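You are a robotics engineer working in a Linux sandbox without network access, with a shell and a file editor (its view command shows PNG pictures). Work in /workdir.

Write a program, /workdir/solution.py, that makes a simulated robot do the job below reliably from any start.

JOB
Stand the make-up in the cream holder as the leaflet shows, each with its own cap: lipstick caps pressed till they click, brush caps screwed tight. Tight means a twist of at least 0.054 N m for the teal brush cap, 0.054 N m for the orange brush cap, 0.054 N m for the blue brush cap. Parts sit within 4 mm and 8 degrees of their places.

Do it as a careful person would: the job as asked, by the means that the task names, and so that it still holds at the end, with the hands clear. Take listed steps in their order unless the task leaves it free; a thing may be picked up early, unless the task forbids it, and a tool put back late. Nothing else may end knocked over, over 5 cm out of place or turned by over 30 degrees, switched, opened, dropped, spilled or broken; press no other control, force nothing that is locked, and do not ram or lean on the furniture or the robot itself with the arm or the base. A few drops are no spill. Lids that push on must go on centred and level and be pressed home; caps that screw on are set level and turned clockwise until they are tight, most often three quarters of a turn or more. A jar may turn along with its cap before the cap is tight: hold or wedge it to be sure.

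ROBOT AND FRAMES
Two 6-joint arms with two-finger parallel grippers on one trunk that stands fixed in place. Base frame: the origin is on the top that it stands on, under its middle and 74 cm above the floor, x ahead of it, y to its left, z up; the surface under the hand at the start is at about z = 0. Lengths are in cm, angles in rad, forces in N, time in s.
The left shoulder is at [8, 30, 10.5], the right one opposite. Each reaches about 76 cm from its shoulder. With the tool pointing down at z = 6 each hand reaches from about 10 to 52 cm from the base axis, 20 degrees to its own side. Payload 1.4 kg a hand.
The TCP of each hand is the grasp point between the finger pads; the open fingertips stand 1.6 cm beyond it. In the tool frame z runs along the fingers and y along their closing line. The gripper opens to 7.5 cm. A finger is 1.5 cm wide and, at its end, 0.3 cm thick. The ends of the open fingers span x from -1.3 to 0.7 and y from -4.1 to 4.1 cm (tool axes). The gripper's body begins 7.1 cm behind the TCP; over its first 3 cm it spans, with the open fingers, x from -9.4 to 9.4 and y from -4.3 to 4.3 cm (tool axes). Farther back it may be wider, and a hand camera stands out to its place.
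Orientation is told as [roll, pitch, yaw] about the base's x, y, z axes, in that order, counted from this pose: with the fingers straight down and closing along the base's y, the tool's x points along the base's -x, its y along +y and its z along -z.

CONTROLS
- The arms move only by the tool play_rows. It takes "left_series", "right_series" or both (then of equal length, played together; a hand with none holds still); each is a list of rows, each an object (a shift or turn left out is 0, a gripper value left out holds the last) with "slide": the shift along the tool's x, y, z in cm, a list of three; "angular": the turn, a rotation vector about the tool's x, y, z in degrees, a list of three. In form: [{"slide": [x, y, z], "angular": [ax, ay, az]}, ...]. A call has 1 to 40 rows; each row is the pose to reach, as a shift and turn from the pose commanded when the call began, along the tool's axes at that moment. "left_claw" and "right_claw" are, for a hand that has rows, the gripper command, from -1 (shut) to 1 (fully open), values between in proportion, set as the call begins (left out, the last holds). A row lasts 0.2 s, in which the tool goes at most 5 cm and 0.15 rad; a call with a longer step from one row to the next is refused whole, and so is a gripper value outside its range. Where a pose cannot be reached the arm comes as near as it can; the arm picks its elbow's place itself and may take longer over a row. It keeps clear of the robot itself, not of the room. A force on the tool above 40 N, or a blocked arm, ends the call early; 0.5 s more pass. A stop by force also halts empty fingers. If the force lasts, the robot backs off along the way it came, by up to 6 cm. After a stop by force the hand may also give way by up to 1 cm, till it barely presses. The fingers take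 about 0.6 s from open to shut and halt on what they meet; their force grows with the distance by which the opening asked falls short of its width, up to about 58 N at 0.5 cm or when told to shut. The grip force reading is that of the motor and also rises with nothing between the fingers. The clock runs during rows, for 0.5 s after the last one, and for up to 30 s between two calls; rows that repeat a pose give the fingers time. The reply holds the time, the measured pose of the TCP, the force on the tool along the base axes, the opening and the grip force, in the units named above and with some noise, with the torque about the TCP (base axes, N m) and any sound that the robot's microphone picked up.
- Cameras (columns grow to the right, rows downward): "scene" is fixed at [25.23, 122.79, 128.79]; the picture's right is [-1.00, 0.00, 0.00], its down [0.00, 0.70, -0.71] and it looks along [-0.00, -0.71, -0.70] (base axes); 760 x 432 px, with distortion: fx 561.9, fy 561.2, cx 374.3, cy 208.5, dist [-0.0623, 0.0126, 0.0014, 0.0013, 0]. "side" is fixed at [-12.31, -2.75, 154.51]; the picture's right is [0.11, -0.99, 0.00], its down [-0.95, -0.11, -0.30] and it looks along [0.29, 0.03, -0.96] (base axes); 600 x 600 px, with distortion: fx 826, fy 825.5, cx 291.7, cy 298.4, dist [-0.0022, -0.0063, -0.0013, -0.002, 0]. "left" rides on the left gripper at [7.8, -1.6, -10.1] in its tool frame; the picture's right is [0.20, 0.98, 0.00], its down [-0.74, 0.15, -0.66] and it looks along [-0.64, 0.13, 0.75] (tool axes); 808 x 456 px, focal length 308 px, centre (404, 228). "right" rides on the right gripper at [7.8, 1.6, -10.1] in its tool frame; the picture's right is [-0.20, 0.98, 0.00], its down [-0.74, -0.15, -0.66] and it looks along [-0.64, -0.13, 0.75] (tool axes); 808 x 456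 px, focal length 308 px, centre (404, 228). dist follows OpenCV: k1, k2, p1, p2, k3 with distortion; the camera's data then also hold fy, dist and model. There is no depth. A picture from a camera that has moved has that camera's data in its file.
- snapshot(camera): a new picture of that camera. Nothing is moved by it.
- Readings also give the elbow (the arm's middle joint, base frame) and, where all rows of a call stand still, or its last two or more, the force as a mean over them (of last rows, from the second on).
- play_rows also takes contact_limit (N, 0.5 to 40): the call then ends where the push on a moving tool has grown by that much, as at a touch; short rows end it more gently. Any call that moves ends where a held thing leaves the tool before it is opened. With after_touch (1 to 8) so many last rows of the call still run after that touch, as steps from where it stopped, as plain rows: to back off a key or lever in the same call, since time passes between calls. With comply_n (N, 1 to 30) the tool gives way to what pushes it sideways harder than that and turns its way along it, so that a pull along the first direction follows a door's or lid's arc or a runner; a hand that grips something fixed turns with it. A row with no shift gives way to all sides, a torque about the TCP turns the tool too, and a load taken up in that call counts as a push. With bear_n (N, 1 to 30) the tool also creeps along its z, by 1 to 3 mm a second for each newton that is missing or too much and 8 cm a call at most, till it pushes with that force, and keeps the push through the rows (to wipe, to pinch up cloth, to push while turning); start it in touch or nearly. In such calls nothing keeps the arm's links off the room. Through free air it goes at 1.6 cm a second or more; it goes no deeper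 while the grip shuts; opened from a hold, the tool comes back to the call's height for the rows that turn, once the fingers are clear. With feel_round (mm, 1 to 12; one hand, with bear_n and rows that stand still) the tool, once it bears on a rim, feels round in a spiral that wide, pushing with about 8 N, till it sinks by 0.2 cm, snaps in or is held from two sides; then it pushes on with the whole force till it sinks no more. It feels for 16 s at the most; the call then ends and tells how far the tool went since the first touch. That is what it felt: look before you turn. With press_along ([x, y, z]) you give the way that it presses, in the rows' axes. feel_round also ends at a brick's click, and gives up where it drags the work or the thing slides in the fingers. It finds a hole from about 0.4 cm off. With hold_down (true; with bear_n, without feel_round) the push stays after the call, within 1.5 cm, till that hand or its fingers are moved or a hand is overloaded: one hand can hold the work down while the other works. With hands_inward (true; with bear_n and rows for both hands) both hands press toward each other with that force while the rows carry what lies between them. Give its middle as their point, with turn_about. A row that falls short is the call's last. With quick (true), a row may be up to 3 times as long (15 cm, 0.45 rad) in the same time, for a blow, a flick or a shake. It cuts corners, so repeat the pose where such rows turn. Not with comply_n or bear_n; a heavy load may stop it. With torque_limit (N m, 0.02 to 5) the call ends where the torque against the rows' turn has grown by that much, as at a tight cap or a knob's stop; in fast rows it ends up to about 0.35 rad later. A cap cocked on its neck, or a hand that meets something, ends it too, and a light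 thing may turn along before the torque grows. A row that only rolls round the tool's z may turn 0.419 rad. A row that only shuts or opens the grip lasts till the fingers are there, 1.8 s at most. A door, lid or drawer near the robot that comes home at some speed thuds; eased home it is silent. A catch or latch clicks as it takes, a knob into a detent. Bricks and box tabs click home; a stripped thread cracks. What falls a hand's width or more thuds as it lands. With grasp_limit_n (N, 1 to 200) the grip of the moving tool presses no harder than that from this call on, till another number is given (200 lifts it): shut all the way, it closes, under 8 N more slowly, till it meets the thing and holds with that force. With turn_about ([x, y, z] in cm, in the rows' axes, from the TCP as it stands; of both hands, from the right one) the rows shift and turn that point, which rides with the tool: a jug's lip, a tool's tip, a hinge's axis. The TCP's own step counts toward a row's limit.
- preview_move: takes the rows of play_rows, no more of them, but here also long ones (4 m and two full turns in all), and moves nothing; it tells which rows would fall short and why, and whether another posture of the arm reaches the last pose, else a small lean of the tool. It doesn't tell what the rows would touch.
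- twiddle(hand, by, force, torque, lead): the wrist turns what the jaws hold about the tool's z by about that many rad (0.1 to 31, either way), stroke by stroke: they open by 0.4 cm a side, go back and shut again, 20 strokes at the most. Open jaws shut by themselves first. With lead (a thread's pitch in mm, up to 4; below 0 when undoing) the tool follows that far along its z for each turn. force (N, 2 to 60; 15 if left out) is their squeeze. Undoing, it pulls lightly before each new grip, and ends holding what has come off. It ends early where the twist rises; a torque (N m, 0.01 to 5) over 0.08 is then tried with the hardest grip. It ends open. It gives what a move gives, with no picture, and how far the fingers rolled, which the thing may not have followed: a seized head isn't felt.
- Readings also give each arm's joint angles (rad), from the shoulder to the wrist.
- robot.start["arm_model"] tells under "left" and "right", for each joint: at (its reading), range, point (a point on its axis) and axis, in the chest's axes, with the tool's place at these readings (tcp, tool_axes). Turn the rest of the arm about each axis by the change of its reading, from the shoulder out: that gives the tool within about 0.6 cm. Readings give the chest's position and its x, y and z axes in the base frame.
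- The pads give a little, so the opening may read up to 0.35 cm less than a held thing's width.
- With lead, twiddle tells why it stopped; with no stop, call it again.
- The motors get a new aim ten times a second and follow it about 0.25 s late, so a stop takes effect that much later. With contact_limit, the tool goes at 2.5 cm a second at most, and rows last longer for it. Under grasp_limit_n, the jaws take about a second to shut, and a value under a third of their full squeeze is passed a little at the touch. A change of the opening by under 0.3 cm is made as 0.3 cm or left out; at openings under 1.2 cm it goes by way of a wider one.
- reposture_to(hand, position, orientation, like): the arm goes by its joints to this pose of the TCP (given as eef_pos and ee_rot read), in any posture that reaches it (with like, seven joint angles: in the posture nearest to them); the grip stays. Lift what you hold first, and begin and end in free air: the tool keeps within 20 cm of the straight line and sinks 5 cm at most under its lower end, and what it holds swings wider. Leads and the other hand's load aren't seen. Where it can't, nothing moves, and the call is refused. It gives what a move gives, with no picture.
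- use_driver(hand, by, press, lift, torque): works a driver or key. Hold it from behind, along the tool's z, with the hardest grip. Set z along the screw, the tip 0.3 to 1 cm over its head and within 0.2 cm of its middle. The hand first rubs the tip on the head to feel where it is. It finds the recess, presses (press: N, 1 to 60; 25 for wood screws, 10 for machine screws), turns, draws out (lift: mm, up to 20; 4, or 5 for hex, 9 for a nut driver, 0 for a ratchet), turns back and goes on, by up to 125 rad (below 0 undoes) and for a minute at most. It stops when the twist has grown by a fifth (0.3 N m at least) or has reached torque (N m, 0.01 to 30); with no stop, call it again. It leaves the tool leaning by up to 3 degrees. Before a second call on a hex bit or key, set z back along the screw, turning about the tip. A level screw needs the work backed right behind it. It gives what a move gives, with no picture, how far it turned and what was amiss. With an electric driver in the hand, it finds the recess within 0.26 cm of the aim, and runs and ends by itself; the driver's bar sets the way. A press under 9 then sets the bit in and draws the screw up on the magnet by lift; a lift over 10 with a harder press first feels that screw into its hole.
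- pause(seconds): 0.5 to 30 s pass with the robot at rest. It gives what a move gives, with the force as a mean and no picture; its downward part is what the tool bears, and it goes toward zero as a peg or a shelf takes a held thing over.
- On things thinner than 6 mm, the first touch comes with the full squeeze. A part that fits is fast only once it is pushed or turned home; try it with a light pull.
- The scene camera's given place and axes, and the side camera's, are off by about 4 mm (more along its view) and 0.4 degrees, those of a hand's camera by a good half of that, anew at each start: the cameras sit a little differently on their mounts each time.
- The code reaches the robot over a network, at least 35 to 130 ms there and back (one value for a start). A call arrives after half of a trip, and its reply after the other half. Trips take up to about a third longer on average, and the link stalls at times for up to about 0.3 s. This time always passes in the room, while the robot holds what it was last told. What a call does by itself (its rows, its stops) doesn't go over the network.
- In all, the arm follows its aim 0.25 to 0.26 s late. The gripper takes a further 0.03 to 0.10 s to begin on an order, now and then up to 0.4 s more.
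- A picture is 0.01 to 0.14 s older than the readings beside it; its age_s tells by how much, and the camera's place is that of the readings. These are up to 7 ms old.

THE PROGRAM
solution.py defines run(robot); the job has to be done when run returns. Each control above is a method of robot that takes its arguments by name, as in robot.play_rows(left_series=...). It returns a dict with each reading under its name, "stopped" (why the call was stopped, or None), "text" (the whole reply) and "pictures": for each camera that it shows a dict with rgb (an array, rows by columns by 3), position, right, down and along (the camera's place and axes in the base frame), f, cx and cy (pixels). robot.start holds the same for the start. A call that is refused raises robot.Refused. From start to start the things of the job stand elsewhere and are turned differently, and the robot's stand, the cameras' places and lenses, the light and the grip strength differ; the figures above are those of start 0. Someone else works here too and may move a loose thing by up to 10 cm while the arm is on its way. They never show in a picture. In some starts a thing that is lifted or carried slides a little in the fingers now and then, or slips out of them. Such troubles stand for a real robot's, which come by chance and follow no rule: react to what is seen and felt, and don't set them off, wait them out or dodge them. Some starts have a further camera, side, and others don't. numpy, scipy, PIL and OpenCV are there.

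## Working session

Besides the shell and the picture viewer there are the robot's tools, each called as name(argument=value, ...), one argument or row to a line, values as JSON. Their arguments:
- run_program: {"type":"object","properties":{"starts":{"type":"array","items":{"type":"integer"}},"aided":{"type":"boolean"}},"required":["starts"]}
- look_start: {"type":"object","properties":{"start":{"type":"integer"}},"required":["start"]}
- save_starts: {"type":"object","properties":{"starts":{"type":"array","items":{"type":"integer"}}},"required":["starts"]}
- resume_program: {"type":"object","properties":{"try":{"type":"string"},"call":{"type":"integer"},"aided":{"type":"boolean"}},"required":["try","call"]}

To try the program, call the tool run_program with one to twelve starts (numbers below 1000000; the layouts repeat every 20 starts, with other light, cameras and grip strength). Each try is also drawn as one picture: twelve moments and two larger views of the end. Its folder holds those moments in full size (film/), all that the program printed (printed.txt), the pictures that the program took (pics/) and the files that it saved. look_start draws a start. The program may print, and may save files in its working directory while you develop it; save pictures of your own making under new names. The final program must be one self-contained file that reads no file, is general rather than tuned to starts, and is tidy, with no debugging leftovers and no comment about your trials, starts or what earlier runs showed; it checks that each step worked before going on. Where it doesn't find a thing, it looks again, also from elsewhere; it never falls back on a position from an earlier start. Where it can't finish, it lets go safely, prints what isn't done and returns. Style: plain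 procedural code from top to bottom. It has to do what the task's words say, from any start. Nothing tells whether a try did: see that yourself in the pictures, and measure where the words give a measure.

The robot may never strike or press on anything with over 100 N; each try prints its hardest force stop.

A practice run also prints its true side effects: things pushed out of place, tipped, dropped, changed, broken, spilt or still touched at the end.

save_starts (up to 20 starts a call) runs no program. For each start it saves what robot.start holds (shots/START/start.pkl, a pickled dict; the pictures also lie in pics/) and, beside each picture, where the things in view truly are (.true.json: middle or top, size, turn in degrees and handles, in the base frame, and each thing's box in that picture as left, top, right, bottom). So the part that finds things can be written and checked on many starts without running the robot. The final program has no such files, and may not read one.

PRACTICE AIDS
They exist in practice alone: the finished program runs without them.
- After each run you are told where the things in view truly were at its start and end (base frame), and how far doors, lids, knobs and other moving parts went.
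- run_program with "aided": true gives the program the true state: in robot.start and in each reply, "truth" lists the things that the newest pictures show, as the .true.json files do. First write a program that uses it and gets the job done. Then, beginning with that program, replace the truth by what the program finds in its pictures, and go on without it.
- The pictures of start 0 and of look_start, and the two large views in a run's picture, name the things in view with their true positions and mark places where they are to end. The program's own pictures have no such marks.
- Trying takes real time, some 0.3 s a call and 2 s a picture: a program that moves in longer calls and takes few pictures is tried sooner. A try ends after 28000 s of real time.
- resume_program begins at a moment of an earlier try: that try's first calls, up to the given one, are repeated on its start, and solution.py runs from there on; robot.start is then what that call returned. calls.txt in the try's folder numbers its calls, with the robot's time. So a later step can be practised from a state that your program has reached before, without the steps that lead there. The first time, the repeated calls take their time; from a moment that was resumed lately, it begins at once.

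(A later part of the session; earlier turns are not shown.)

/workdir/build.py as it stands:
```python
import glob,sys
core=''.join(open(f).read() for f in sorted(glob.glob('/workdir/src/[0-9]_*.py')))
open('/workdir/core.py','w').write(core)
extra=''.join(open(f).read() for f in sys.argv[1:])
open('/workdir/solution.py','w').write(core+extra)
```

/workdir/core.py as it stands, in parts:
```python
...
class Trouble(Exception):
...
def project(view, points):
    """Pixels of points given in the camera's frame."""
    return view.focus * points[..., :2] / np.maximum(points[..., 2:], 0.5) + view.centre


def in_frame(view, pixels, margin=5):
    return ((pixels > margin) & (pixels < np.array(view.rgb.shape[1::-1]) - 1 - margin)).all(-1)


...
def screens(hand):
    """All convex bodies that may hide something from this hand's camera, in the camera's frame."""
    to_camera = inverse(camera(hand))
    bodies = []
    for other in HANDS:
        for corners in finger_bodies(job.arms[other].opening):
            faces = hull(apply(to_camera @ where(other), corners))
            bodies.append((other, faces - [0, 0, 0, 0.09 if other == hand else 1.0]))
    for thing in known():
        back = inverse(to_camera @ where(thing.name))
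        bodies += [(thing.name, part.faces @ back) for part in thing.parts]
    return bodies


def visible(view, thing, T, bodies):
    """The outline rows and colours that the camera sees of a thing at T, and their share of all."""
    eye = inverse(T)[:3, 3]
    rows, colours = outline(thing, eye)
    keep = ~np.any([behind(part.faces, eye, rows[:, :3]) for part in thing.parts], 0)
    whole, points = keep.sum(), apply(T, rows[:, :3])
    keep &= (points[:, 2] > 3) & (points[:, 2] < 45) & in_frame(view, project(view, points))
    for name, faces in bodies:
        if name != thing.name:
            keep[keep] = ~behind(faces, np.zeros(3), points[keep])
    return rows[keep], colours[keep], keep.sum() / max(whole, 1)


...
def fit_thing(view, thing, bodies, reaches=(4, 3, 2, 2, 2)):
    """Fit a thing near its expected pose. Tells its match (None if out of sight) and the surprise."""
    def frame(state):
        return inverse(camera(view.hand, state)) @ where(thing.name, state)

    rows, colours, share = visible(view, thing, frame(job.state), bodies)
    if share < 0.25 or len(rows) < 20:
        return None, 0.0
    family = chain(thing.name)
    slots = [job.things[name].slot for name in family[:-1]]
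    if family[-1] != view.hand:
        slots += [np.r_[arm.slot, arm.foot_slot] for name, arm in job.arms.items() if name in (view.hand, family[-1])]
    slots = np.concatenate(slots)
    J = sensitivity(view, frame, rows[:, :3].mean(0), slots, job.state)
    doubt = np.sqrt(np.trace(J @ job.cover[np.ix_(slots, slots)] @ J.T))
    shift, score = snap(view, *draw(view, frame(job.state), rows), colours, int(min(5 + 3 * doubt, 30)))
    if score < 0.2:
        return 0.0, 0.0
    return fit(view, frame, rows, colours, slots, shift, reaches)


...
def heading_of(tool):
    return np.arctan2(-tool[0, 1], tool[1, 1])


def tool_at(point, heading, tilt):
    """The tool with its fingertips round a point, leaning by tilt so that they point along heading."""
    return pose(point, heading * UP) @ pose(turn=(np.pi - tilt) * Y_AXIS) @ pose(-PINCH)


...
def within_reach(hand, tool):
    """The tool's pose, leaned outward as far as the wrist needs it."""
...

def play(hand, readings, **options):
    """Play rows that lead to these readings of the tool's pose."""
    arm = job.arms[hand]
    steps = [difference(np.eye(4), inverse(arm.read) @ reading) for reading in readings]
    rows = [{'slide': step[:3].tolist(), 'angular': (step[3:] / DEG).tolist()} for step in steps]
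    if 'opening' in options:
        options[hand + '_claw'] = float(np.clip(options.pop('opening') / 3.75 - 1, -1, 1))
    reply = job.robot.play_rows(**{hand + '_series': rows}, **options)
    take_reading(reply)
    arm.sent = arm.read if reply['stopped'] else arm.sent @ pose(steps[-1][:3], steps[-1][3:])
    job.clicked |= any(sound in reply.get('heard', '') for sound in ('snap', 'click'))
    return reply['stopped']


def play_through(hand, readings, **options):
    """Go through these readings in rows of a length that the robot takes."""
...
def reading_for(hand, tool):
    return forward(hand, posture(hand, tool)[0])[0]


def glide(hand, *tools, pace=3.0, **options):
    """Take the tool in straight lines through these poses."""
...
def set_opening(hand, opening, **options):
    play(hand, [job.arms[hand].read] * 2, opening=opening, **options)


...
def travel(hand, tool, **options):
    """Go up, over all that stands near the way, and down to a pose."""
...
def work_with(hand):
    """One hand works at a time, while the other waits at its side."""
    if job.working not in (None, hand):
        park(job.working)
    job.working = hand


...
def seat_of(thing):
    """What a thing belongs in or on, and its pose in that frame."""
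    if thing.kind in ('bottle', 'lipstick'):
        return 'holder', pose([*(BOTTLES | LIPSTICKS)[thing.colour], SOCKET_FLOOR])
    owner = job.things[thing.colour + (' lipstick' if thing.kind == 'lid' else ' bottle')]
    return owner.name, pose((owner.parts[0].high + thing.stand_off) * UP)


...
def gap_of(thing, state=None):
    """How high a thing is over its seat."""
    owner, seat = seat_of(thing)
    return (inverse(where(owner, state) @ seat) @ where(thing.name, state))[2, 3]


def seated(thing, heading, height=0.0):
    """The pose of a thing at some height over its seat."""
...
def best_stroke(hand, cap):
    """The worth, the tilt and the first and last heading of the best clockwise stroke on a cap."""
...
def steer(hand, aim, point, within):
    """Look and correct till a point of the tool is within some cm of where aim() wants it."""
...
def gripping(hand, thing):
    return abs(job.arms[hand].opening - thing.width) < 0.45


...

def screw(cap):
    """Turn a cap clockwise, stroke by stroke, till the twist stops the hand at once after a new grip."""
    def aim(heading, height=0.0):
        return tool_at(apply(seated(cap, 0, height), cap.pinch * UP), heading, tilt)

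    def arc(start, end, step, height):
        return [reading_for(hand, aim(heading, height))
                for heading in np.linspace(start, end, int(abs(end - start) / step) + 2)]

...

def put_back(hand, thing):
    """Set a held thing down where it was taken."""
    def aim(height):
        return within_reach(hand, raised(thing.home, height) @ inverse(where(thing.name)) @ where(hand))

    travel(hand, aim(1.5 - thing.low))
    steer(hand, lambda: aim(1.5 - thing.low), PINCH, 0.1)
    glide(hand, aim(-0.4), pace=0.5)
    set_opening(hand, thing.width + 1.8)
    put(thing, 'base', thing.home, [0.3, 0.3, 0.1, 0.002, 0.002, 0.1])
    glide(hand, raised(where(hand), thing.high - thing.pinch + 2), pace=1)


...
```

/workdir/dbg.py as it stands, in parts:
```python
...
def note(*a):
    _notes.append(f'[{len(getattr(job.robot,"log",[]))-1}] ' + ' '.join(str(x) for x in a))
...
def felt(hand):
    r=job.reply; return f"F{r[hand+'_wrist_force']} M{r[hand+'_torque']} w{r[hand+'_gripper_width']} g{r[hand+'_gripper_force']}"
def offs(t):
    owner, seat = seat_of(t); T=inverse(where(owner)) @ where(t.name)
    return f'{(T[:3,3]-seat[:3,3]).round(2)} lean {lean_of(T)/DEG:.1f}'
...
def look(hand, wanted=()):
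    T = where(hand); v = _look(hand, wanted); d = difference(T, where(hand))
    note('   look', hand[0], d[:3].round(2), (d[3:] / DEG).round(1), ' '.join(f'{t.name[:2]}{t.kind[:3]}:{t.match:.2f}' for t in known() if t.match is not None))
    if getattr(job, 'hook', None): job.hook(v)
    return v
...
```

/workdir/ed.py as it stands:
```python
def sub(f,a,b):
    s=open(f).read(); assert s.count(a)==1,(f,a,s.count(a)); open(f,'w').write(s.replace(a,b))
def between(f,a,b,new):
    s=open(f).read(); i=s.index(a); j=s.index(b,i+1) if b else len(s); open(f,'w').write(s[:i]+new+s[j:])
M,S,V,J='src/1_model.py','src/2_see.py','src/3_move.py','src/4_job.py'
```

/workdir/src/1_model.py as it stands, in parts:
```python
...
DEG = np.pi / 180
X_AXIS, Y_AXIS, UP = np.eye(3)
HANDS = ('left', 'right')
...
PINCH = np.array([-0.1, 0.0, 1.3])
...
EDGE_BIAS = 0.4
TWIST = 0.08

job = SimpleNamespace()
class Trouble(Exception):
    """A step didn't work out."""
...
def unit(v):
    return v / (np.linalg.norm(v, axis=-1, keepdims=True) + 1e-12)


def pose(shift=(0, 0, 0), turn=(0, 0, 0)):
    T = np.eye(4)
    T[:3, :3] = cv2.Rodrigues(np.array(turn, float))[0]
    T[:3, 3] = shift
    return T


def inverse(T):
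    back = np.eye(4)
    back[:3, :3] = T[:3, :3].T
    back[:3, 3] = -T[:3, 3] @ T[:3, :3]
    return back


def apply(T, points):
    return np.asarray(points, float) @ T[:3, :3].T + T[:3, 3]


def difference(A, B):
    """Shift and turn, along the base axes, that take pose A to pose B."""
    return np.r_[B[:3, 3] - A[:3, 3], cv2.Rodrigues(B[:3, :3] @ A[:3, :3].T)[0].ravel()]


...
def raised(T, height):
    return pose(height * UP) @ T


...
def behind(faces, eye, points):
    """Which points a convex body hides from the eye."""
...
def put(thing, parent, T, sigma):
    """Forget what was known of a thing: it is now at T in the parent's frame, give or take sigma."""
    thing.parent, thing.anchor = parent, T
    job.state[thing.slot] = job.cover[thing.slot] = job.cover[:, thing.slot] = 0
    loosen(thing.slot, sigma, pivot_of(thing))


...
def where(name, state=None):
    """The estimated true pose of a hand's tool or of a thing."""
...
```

View /workdir/start0/pics/000_scene.png

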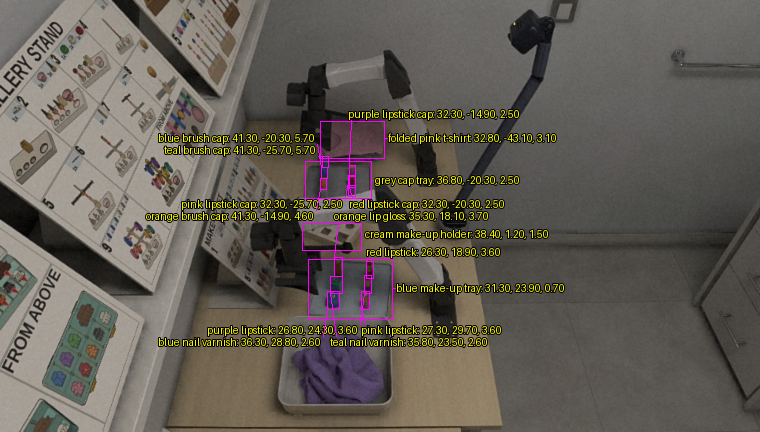

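```bash
cd /workdir && sed -n 100,118p runs/013_start7/notes.txt | cut -c1-220; python rp.py 013_start7 143 146 148 187 240 286
```

```text
[129]    look r [-0.02  0.02 -0.  ] [0. 0. 0.] tebru:0.96 blbru:0.83 orbru:0.76
[131]    look r [-0.12 -0.15 -0.07] [-0.2  0.2  0.1] hohol:0.91 tebot:0.95 tebru:0.92 orbru:0.85 relip:0.84 pilip:0.85 pulip:0.69
[133]    look r [ 0.02  0.03 -0.01] [-0.  -0.1 -0. ] hohol:0.92 tebot:0.88 tebru:0.96 orbru:0.97 relip:0.90 pilip:0.77 pulip:0.66
[133] steer [-0.21 -0.05 -0.14] 0.5
[135]    look r [-0.    0.02  0.  ] [-0.  -0.   0.1] hohol:0.94 tebot:0.89 tebru:0.81 orbru:0.97 relip:0.84 pilip:0.80 pulip:0.71
[135] steer [0.25 0.1  0.29] 0.5
[137]    look r [-0.   -0.01 -0.02] [-0.  0. -0.] hohol:0.92 tebot:0.92 tebru:1.00 orbru:1.00 relip:0.91 pilip:0.78 pulip:0.67
[137] steer [-0.01 -0.07  0.08] 0.4
[139]    look r [0.   0.   0.02] [ 0. -0.  0.] hohol:0.99 tebot:0.83 tebru:0.85 relip:0.86 pilip:0.77 pulip:0.66
[139] lowered 1.82 [-0.02  0.    2.06] lean 1.4 F[-0.3, 0.8, 1.0] M[-0.04, 0.05, 0.04] w1.82 g15.6
[141]    look r [-0.01  0.01 -0.03] [ 0. -0.  0.] hohol:1.00 tebot:0.80 tebru:0.77 relip:0.80 pilip:0.77 pulip:0.67
[141] lowered 0.46 [-0.01  0.05  0.51] lean 1.2 F[-0.2, 0.7, 0.0] M[-0.05, 0.04, 0.01] w1.82 g15.6
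[143]    look r [ 0.01 -0.    0.03] [ 0. -0. -0.] hohol:0.99 tebru:0.50 relip:0.79 pilip:0.77 pulip:0.72
[143] lowered -0.7 [-0.04  0.03 -0.03] lean 1.2 F[0.8, 1.8, 7.3] M[0.04, 0.03, 0.0] w1.82 g16.1
[146]    look r [ 0.   -0.02 -0.02] [ 0.   0.  -0.1] hohol:0.99 tebot:0.96 tebru:0.00 orbot:0.69 orbru:1.00 relip:0.87 pilip:0.79 pulip:0.69
[146] seated 0.0 [ 0.  0. -0.] lean 0.0
[148]    look r [ 0.02 -0.02  0.  ] [-0.   0.   0.1] hohol:0.91 tebot:0.98 tebru:0.00 orbot:0.87 orbru:0.91 relip:0.88 pilip:0.83 pulip:0.68
[148] TROUBLE teal brush cap it is not in its seat
[151]    look r [ 0.   -0.01 -0.  ] [ 0.   0.1 -0.1] hohol:0.89 tebot:0.91 tebru:0.00 orbot:0.84 orbru:0.85 relip:0.93 pilip:0.86 pulip:0.72
teal brush cap: it is not in its seat
blue brush cap: it is not in its seat
blue brush cap: it is not where it was
```

View /workdir/v/a.png

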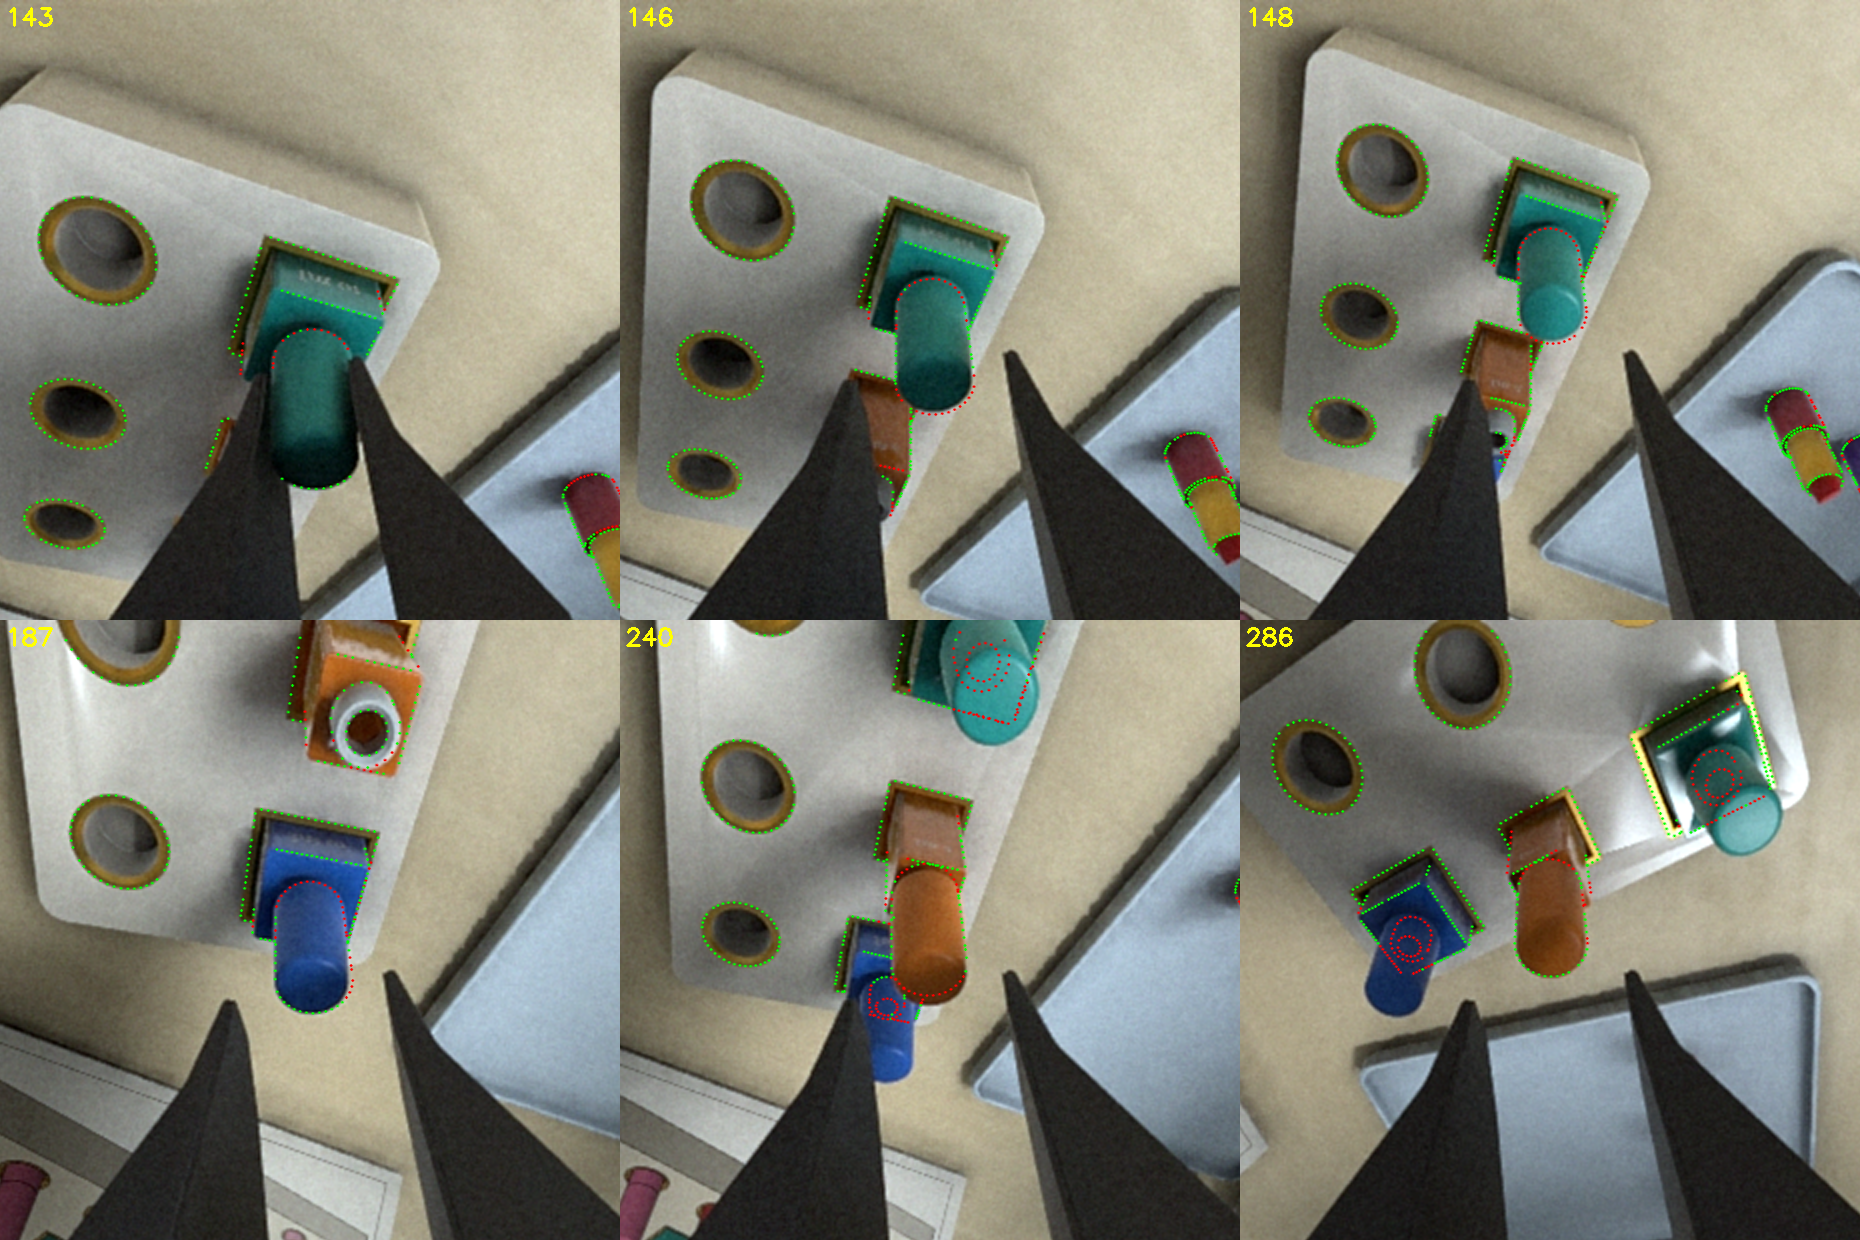

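```bash
cd /workdir && python - <<'E'
from ed import *
sub(S,"""            bodies.append((other, faces - [0, 0, 0, 0.09 if other == hand else 1.0]))""","""            bodies.append((other, 'grey', faces - [0, 0, 0, 0.09 if other == hand else 1.0]))""")
sub(S,"""        bodies += [(thing.name, part.faces @ back) for part in thing.parts]""","""        bodies += [(thing.name, part.colour or 'grey', part.faces @ back) for part in thing.parts]""")
sub(S,'''    """All convex bodies that may hide something from this hand's camera, in the camera's frame."""''','''    """Name, colour and faces, in the camera's frame, of all bodies that may hide something from it."""''')
sub(S,'''    """The outline rows and colours that the camera sees of a thing at T, and their share of all."""''','''    """The outline rows and colours that the camera sees of a thing at T, and their share of all.

    An edge doesn't show behind another body, nor in front of one that has its own colour.
    """''')
sub(S,"""    for name, faces in bodies:
        if name != thing.name:
            keep[keep] = ~behind(faces, np.zeros(3), points[keep])""","""    for name, colour, faces in bodies:
        if name != thing.name:
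            ends = np.where((colours == colour)[:, None], 2 * apply(T, rows[:, :3] - 0.08 * unit(rows[:, 6:])), points)
            keep[keep] = ~behind(faces, np.zeros(3), ends[keep])""")
E
python build.py dbg.py; python rp.py 013_start7 143 146 new notes | tail -8 | cut -c1-200; grep -n "turned\|screwed\|stroke\|REPLY" runs/013_start0/notes.txt | cut -c1-200 | head -40; sed -n 170,200p runs/013_start0/calls.txt | cut -c1-200
```

```text
[139] lowered 1.82 [-0.01  0.    2.06] lean 1.4 F[-0.3, 0.8, 1.0] M[-0.04, 0.05, 0.04] w1.82 g15.6
[141]    look r [-0.01  0.01 -0.03] [ 0. -0.  0.] hohol:1.00 tebot:0.78 relip:0.80 pilip:0.77 pulip:0.68
[141] lowered 0.46 [0.   0.05 0.5 ] lean 1.2 F[-0.2, 0.7, 0.0] M[-0.05, 0.04, 0.01] w1.82 g15.6
[143]    look r [ 0.01 -0.    0.03] [ 0. -0. -0.] hohol:0.99 relip:0.78 pilip:0.77 pulip:0.74
[143] lowered -0.7 [-0.03  0.03 -0.04] lean 1.2 F[0.8, 1.8, 7.3] M[0.04, 0.03, 0.0] w1.82 g16.1
[146]    look r [ 0.   -0.02 -0.02] [ 0.   0.  -0.1] hohol:0.99 tebot:0.96 tebru:0.88 orbot:0.69 orbru:1.00 relip:0.89 pilip:0.79 pulip:0.69
[146] seated 0.875 [ 0.    0.   -0.11] lean 0.1
[146] stroke right [120.   0. 111.  -9.]
134:[156] stroke left [120.   0.  21. -99.]
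141:[165] turned 119 119 False F[0.7, -1.0, 1.1] M[-0.01, -0.02, 0.06] w1.78 g17.0
146:[172] turned 120 239 False F[-0.5, -1.1, 0.8] M[0.01, 0.09, 0.04] w1.76 g17.2
151:[179] turned 119 358 False F[0.4, -1.4, 3.9] M[0.06, 0.12, 0.03] w1.75 g17.9
156:[186] turned 120 478 False F[0.6, -1.4, 3.0] M[0.01, -0.02, 0.05] w1.75 g16.3
161:[193] REPLY play_rows stopped in row 33 (left hand): the torque grew by the amount asked; the commanded pose is now the measured one ['stopped in row 33 (left hand): the torque grew by the amount 
162:[193] turned 102 579 True F[-1.3, 0.5, 0.0] M[-0.01, -0.03, -0.01] w1.76 g17.8
167:[200] turned 118 697 False F[-2.9, 0.9, 2.0] M[-0.05, 0.03, 0.28] w1.75 g17.4
172:[207] turned 119 817 False F[-2.5, 0.1, 0.9] M[-0.09, 0.05, 0.25] w1.73 g17.8
177:[214] REPLY play_rows stopped in row 6 (left hand): the torque grew by the amount asked; the commanded pose is now the measured one ['stopped in row 6 (left hand): the torque grew by the amount as
178:[214] turned 13 832 True F[-0.1, 0.1, -0.4] M[0.0, 0.0, 0.02] w1.75 g17.5
180:[217] screwed 0.42 [-0.01  0.   -0.38] lean 0.2
205:[245] stroke right [ 72.  24.  98. -22.]
214:[255] turned 120 120 False F[-5.8, -5.6, -0.5] M[0.02, -0.03, 0.03] w1.8 g16.4
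221:[264] turned 120 240 False F[-2.0, -4.3, 0.1] M[0.01, -0.03, 0.04] w1.76 g17.0
226:[271] turned 120 360 False F[6.1, 3.9, 2.0] M[-0.01, 0.07, 0.04] w1.76 g17.5
231:[278] turned 120 480 False F[-1.4, -4.3, -1.7] M[0.04, -0.05, 0.05] w1.78 g17.7
236:[285] turned 120 600 False F[-3.9, -4.6, 0.8] M[-0.05, 0.03, 0.15] w1.75 g15.1
239:[290] turned 119 719 False F[-7.3, -5.3, -0.1] M[0.01, -0.03, 0.13] w1.67 g15.2
242:[295] turned 118 838 False F[-1.8, -1.8, 0.2] M[-0.04, 0.06, 0.16] w1.73 g16.6
245:[300] turned 119 957 False F[1.4, 1.7, 1.0] M[0.0, 0.02, 0.18] w1.75 g16.2
248:[305] turned 119 1075 False F[-6.3, -4.7, -0.7] M[0.02, -0.06, 0.15] w1.73 g16.7
253:[312] turned 119 1194 False F[-3.1, -2.9, -0.1] M[0.0, 0.05, 0.15] w1.75 g15.9
255:[316] screwed 0.5172413793103449 [-0.   -0.   -0.45] lean 0.0
256:[316] TROUBLE blue brush cap it is not screwed down
258:[319] stroke right [ 72.  24.  98. -22.]
269:[331] turned 118 118 False F[0.9, 0.6, 0.0] M[-0.01, 0.06, 0.14] w1.75 g17.6
272:[336] turned 119 237 False F[3.6, 4.3, 2.3] M[-0.01, 0.0, 0.12] w1.73 g16.8
275:[341] turned 118 355 False F[-1.8, -1.8, 0.0] M[-0.04, 0.03, 0.15] w1.73 g17.4
278:[346] turned 118 473 False F[4.4, 3.8, 2.3] M[0.06, 0.05, 0.15] w1.75 g15.7
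281:[351] turned 119 592 False F[-3.7, -2.9, 1.2] M[0.01, 0.05, 0.14] w1.75 g15.9
284:[356] turned 119 711 False F[2.1, 1.3, 0.0] M[0.01, 0.0, 0.22] w1.75 g17.1
287:[361] turned 118 830 False F[1.0, 1.2, 1.9] M[-0.08, 0.03, 0.1] w1.71 g16.5
290:[366] turned 119 949 False F[-0.1, 0.5, 1.6] M[0.04, 0.0, 0.12] w1.73 g17.1
293:[371] turned 119 1067 False F[-4.1, -5.2, -0.1] M[0.1, 0.03, 0.14] w1.76 g16.7
300:[380] turned 119 1187 False F[3.8, 2.4, 3.0] M[-0.05, 0.06, 0.17] w1.73 g16.2
302:[384] screwed 0.5517241379310345 [-0.   -0.   -0.47] lean 0.1
303:[384] TROUBLE blue brush cap it is not screwed down
305:[387] stroke right [ 72.  24.  98. -22.]
314:[397] REPLY play_rows stopped in row 8 (right hand): the torque grew by the amount asked; the commanded pose is now the measured one ['stopped in row 8 (right hand): the torque grew by the amount 
170 254.5 s snapshot
171 257.1 s play_rows
172 265.7 s play_rows
173 266.9 s play_rows
174 271.8 s play_rows
175 271.9 s snapshot
176 275.6 s play_rows
177 275.6 s snapshot
178 278.1 s play_rows
179 285.9 s play_rows
180 287.1 s play_rows
181 292.1 s play_rows
182 292.1 s snapshot
183 295.8 s play_rows
184 295.9 s snapshot
185 298.6 s play_rows
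186 312.8 s play_rows
187 314.0 s play_rows
188 319.0 s play_rows
189 319.1 s snapshot
190 322.7 s play_rows
191 322.8 s snapshot
192 325.4 s play_rows
193 336.1 s play_rows
194 337.3 s play_rows
195 341.7 s play_rows
196 341.8 s snapshot
197 345.4 s play_rows
198 345.4 s snapshot
199 348.4 s play_rows
200 356.2 s play_rows
```

```bash
cd /workdir && cat > solution.py <<'E'
import numpy as np
def run(robot):
    h='left'
    for g in (20,30,45,200):
        r=robot.play_rows(left_series=[{}]*3,left_claw=-1,grasp_limit_n=g)
        out=[]
        for k in range(4):
            r=robot.play_rows(left_series=[{'angular':[0,0,a]} for a in (2,4,6,6,6)],turn_about=[-.1,0,1.3])
            out.append((r['left_torque'][2],r['left_joint angles'][6],r.get('heard','')))
            if r['stopped']: print(r['stopped'])
        print(g,r['left_gripper_force'],r['left_gripper_width'],out)
    print([k for k in r])
    robot.play_rows(left_series=[{}]*3,left_claw=0)
    robot.play_rows(left_series=[{'slide':[0,0,-k]} for k in range(1,7)])
E
```

```text
(no output)
```

resume_program(
  try="013_start0",
  call=199,
)

```text
start 0: the program ran to its end; ended at 382 s after 22 calls; force stops 0; side effects: none; picture: runs/014_start0/film.png
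truly, at the start (base frame, cm): cream make-up holder middle [38.4, 1.2, 1.5], turned -27.0 degrees; red lipstick middle [26.3, 18.9, 3.6], turned -95.0 degrees; pink lipstick middle [27.3, 29.7, 3.6], turned -95.0 degrees; purple lipstick middle [26.8, 24.3, 3.6], turned -95.0 degrees; teal nail varnish middle [35.8, 23.5, 2.6], turned -105.0 degrees; orange lip gloss middle [35.3, 18.1, 3.7], turned -93.0 degrees; blue nail varnish middle [36.3, 28.8, 2.6], turned -81.0 degrees; red lipstick cap middle [32.3, -20.3, 2.5], turned 90.0 degrees; pink lipstick cap middle [32.3, -25.7, 2.5], turned 90.0 degrees; purple lipstick cap middle [32.3, -14.9, 2.5], turned 90.0 degrees; teal brush cap middle [41.3, -25.7, 5.7], turned 90.0 degrees; orange brush cap middle [41.3, -14.9, 4.6], turned 90.0 degrees; blue brush cap middle [41.3, -20.3, 5.7], turned 90.0 degrees; grey cap tray middle [36.8, -20.3, 2.5], turned -90.0 degrees; blue make-up tray middle [31.3, 23.9, 0.7], turned -95.0 degrees; folded pink t-shirt middle [32.8, -43.1, 3.1], turned -89.0 degrees
truly, at the end (base frame, cm): cream make-up holder middle [38.4, 1.2, 1.5], turned -28.0 degrees; red lipstick middle [26.3, 18.9, 3.6], turned -95.0 degrees; pink lipstick middle [27.3, 29.7, 3.6], turned -95.0 degrees; purple lipstick middle [26.8, 24.3, 3.6], turned -95.0 degrees; teal nail varnish middle [34.8, 6.0, 3.4], turned -120.0 degrees; orange lip gloss middle [39.6, 3.5, 4.5], turned -119.0 degrees; blue nail varnish middle [44.3, 1.0, 3.4], turned -117.0 degrees; red lipstick cap middle [32.3, -20.3, 2.5], turned 90.0 degrees; pink lipstick cap middle [32.3, -25.7, 2.5], turned 90.0 degrees; purple lipstick cap middle [32.3, -14.9, 2.5], turned 90.0 degrees; teal brush cap middle [34.8, 6.0, 5.3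], turned -49.0 degrees; orange brush cap middle [41.3, -14.9, 4.6], turned 90.0 degrees; blue brush cap middle [41.3, -20.3, 5.7], turned 90.0 degrees; folded pink t-shirt middle [32.8, -43.1, 3.1], turned -89.0 degrees; blue make-up tray middle [31.3, 23.9, 0.7], turned -95.0 degrees; folded green t-shirt middle [33.6, -42.6, 1.0], turned -91.0 degrees
20 17.0 1.75 [(0.17, 0.944, ''), (0.24, 0.855, ''), (0.2, 0.763, ''), (0.17, 0.656, '')]
30 28.2 1.75 [(0.34, 0.586, ''), (0.27, 0.475, ''), (0.19, 0.38, ''), (0.39, 0.305, '')]
45 47.4 1.69 [(0.31, 0.202, ''), (0.27, 0.106, ''), (0.34, 0.019, ''), (0.32, -0.079, '')]
200 48.0 1.69 [(0.29, -0.175, ''), (0.33, -0.264, ''), (0.38, -0.353, ''), (0.32, -0.459, '')]
['stopped', 'text', 't', 'left_eef_pos', 'left_ee_rot', 'left_wrist_force', 'left_mean force', 'left_torque', 'left_gripper_width', 'left_gripper_force', 'left_joint angles', 'left_elbow', 'right_eef_pos', 'right_ee_rot', 'right_wrist_force', 'right_mean force', 'right_torque', 'right_gripper_width', 'right_gripper_force', 'right_joint angles', 'right_elbow', "left joints allow a turn about the tool's z of", 'chest position', 'chest axes', 'pictures']
```

```bash
cd /workdir && cat > solution.py <<'E'
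def run(robot):
    robot.play_rows(left_series=[{}]*3,left_claw=0)
    robot.play_rows(left_series=[{'slide':[0,0,-k]} for k in range(1,7)])
E
```

```text
(no output)
```

resume_program(
  try="013_start0",
  call=199,
)

```text
start 0: the program ran to its end; ended at 352 s after 2 calls; force stops 0; side effects: none; picture: runs/015_start0/film.png
truly, at the start (base frame, cm): cream make-up holder middle [38.4, 1.2, 1.5], turned -27.0 degrees; red lipstick middle [26.3, 18.9, 3.6], turned -95.0 degrees; pink lipstick middle [27.3, 29.7, 3.6], turned -95.0 degrees; purple lipstick middle [26.8, 24.3, 3.6], turned -95.0 degrees; teal nail varnish middle [35.8, 23.5, 2.6], turned -105.0 degrees; orange lip gloss middle [35.3, 18.1, 3.7], turned -93.0 degrees; blue nail varnish middle [36.3, 28.8, 2.6], turned -81.0 degrees; red lipstick cap middle [32.3, -20.3, 2.5], turned 90.0 degrees; pink lipstick cap middle [32.3, -25.7, 2.5], turned 90.0 degrees; purple lipstick cap middle [32.3, -14.9, 2.5], turned 90.0 degrees; teal brush cap middle [41.3, -25.7, 5.7], turned 90.0 degrees; orange brush cap middle [41.3, -14.9, 4.6], turned 90.0 degrees; blue brush cap middle [41.3, -20.3, 5.7], turned 90.0 degrees; grey cap tray middle [36.8, -20.3, 2.5], turned -90.0 degrees; blue make-up tray middle [31.3, 23.9, 0.7], turned -95.0 degrees; folded pink t-shirt middle [32.8, -43.1, 3.1], turned -89.0 degrees
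truly, at the end (base frame, cm): cream make-up holder middle [38.4, 1.2, 1.5], turned -27.0 degrees; red lipstick middle [26.3, 18.9, 3.6], turned -95.0 degrees; pink lipstick middle [27.3, 29.7, 3.6], turned -95.0 degrees; purple lipstick middle [26.8, 24.3, 3.6], turned -95.0 degrees; teal nail varnish middle [34.9, 6.0, 3.4], turned -118.0 degrees; orange lip gloss middle [39.6, 3.5, 4.5], turned -119.0 degrees; blue nail varnish middle [44.3, 1.0, 3.4], turned -117.0 degrees; red lipstick cap middle [32.3, -20.3, 2.5], turned 90.0 degrees; pink lipstick cap middle [32.3, -25.7, 2.5], turned 90.0 degrees; purple lipstick cap middle [32.3, -14.9, 2.5], turned 90.0 degrees; teal brush cap middle [34.9, 6.0, 5.3], turned -47.0 degrees; orange brush cap middle [41.3, -14.9, 4.6], turned 90.0 degrees; blue brush cap middle [41.3, -20.3, 5.7], turned 90.0 degrees; folded pink t-shirt middle [32.8, -43.1, 3.1], turned -89.0 degrees; blue make-up tray middle [31.3, 23.9, 0.7], turned -95.0 degrees; folded green t-shirt middle [33.6, -42.6, 1.0], turned -91.0 degrees
```

```bash
cd /workdir && python - <<'E'
from ed import *
sub(M,"TWIST = 0.08","TWIST = 0.06")
sub(S,"""    whole, points = keep.sum(), apply(T, rows[:, :3])
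    keep &= (points[:, 2] > 3) & (points[:, 2] < 45) & in_frame(view, project(view, points))
    for name, colour, faces in bodies:
        if name != thing.name:
            ends = np.where((colours == colour)[:, None], 2 * apply(T, rows[:, :3] - 0.08 * unit(rows[:, 6:])), points)
            keep[keep] = ~behind(faces, np.zeros(3), ends[keep])
""","""    points, beyond = apply(T, rows[:, :3]), 2 * apply(T, rows[:, :3] - 0.08 * unit(rows[:, 6:]))
    others = [(colour, faces) for name, colour, faces in bodies if name != thing.name]
    for colour, faces in others:
        if colour in colours:
            keep &= (colours != colour) | ~behind(faces, np.zeros(3), beyond) | behind(faces, np.zeros(3), points)
    whole = keep.sum()
    keep &= (points[:, 2] > 3) & (points[:, 2] < 45) & in_frame(view, project(view, points))
    for colour, faces in others:
        keep[keep] = ~behind(faces, np.zeros(3), points[keep])
""")
sub(S,"if share < 0.25 or len(rows) < 20:","if share < 0.25 or len(rows) < (12 if thing.parent in HANDS else 20):")
sub(V,'''def play(hand, readings, **options):
    """Play rows that lead to these readings of the tool's pose."""
    arm = job.arms[hand]
    steps = [difference(np.eye(4), inverse(arm.read) @ reading) for reading in readings]''','''def play(hand, readings, start=None, **options):
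    """Play rows that lead to these readings of the tool's pose, from the present or a given one."""
    arm = job.arms[hand]
    back = inverse(arm.read if start is None else start)
    steps = [difference(np.eye(4), back @ reading) for reading in readings]''')
between(J,"def screw(cap):","def put_back(",'''def twists(hand, path):
    """Follow a path of readings in short calls, and tell the twist about the upright after each."""
    for k in range(0, len(path) - 1, 4):
        rows = path[k + 1:k + 5]
        stopped = play(hand, rows + rows[-1:], start=path[k], torque_limit=TWIST)
        if stopped and 'torque' not in stopped:
            raise Trouble(stopped.split(';')[0])
        yield np.inf if stopped else job.reply[hand + '_torque'][2]


def screw(cap):
    """Turn a cap clockwise, stroke by stroke, till it twice resists with well over the twist asked for.

    A stroke with open fingers tells beforehand what the wrist reads when it turns nothing.
    """
    def aim(heading, height=0.0):
        return tool_at(apply(seated(cap, 0, height), cap.pinch * UP), heading, tilt)

    def arc(start, end, step, height):
        angles = np.linspace(start, end, 4 * int(abs(end - start) / step / 4 + 1) + 1)
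        return [reading_for(hand, aim(heading, height * (k > 0))) for k, heading in enumerate(angles)]

    strokes = {hand: best_stroke(hand, cap) for hand in HANDS}
    hand = max(HANDS, key=lambda hand: strokes[hand][0] + 0.5 * (hand == job.working))
    _, tilt, first, last = strokes[hand]
    note('stroke', hand, np.round(np.array(strokes[hand]) / DEG))
    if first - last < 25 * DEG:
        raise Trouble('there is no room to turn it')
    work_with(hand)
    above = cap.high - cap.pinch + 1.5
    travel(hand, within_reach(hand, aim(first, above + 1.5)), opening=cap.width + 1.4, grasp_limit_n=28)
    steer(hand, lambda: within_reach(hand, aim(first, above)), PINCH, 0.3)
    glide(hand, aim(first), pace=1, contact_limit=12)
    steer(hand, lambda: aim(first), PINCH, 0.25)
    idle = min(np.median(list(twists(hand, arc(first, last, 4 * DEG, 0)))), 0.2)
    note('idle', idle)
    resisted = 0
    for _ in range(int(6 * np.pi / (first - last))):
        play_through(hand, arc(heading_of(where(hand)), first, 6 * DEG, 0))
        steer(hand, lambda: aim(first), PINCH, 0.2)
        set_opening(hand, 0)
        if not gripping(hand, cap):
            raise Trouble('the grip missed')
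        for twist in twists(hand, arc(first, last, 4 * DEG, -0.6)):
            resisted = resisted + 1 if twist - idle > 1.6 * TWIST else 0
            note('twist', twist, resisted, felt(hand))
            if resisted == 2:
                break
        set_opening(hand, cap.width + 1.4)
        put(cap, *seat_of(cap), [0.03, 0.03, 0.3, 0.01, 0.01, 0.01])
        if resisted == 2:
            break
    glide(hand, raised(where(hand), above + 0.5), pace=1)
    look(hand)
    note('screwed', cap.match, offs(cap))
    if resisted < 2 or (cap.match and gap_of(cap) > -cap.stand_off / 2):
        raise Trouble('it is not screwed down')


''')
E
python build.py dbg.py; python rp.py 013_start7 143 146 new notes | tail -8 | cut -c1-200
```

```text
[139] lowered 1.82 [-0.01  0.    2.06] lean 1.5 F[-0.3, 0.8, 1.0] M[-0.04, 0.05, 0.04] w1.82 g15.6
[141]    look r [-0.01  0.01 -0.03] [ 0. -0.  0.] hohol:1.00 tebot:0.84 relip:0.80 pilip:0.77 pulip:0.67
[141] lowered 0.46 [-0.01  0.05  0.51] lean 1.3 F[-0.2, 0.7, 0.0] M[-0.05, 0.04, 0.01] w1.82 g15.6
[143]    look r [ 0.01 -0.    0.03] [ 0. -0. -0.] hohol:0.99 relip:0.78 pilip:0.77 pulip:0.74
[143] lowered -0.7 [-0.03  0.03 -0.03] lean 1.3 F[0.8, 1.8, 7.3] M[0.04, 0.03, 0.0] w1.82 g16.1
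[146]    look r [ 0.   -0.02 -0.02] [ 0.   0.  -0.1] hohol:0.99 tebot:0.96 tebru:0.88 orbot:0.69 orbru:1.00 relip:0.89 pilip:0.78 pulip:0.69
[146] seated 0.875 [ 0.    0.   -0.11] lean 0.1
[146] stroke right [120.   0. 111.  -9.]
```

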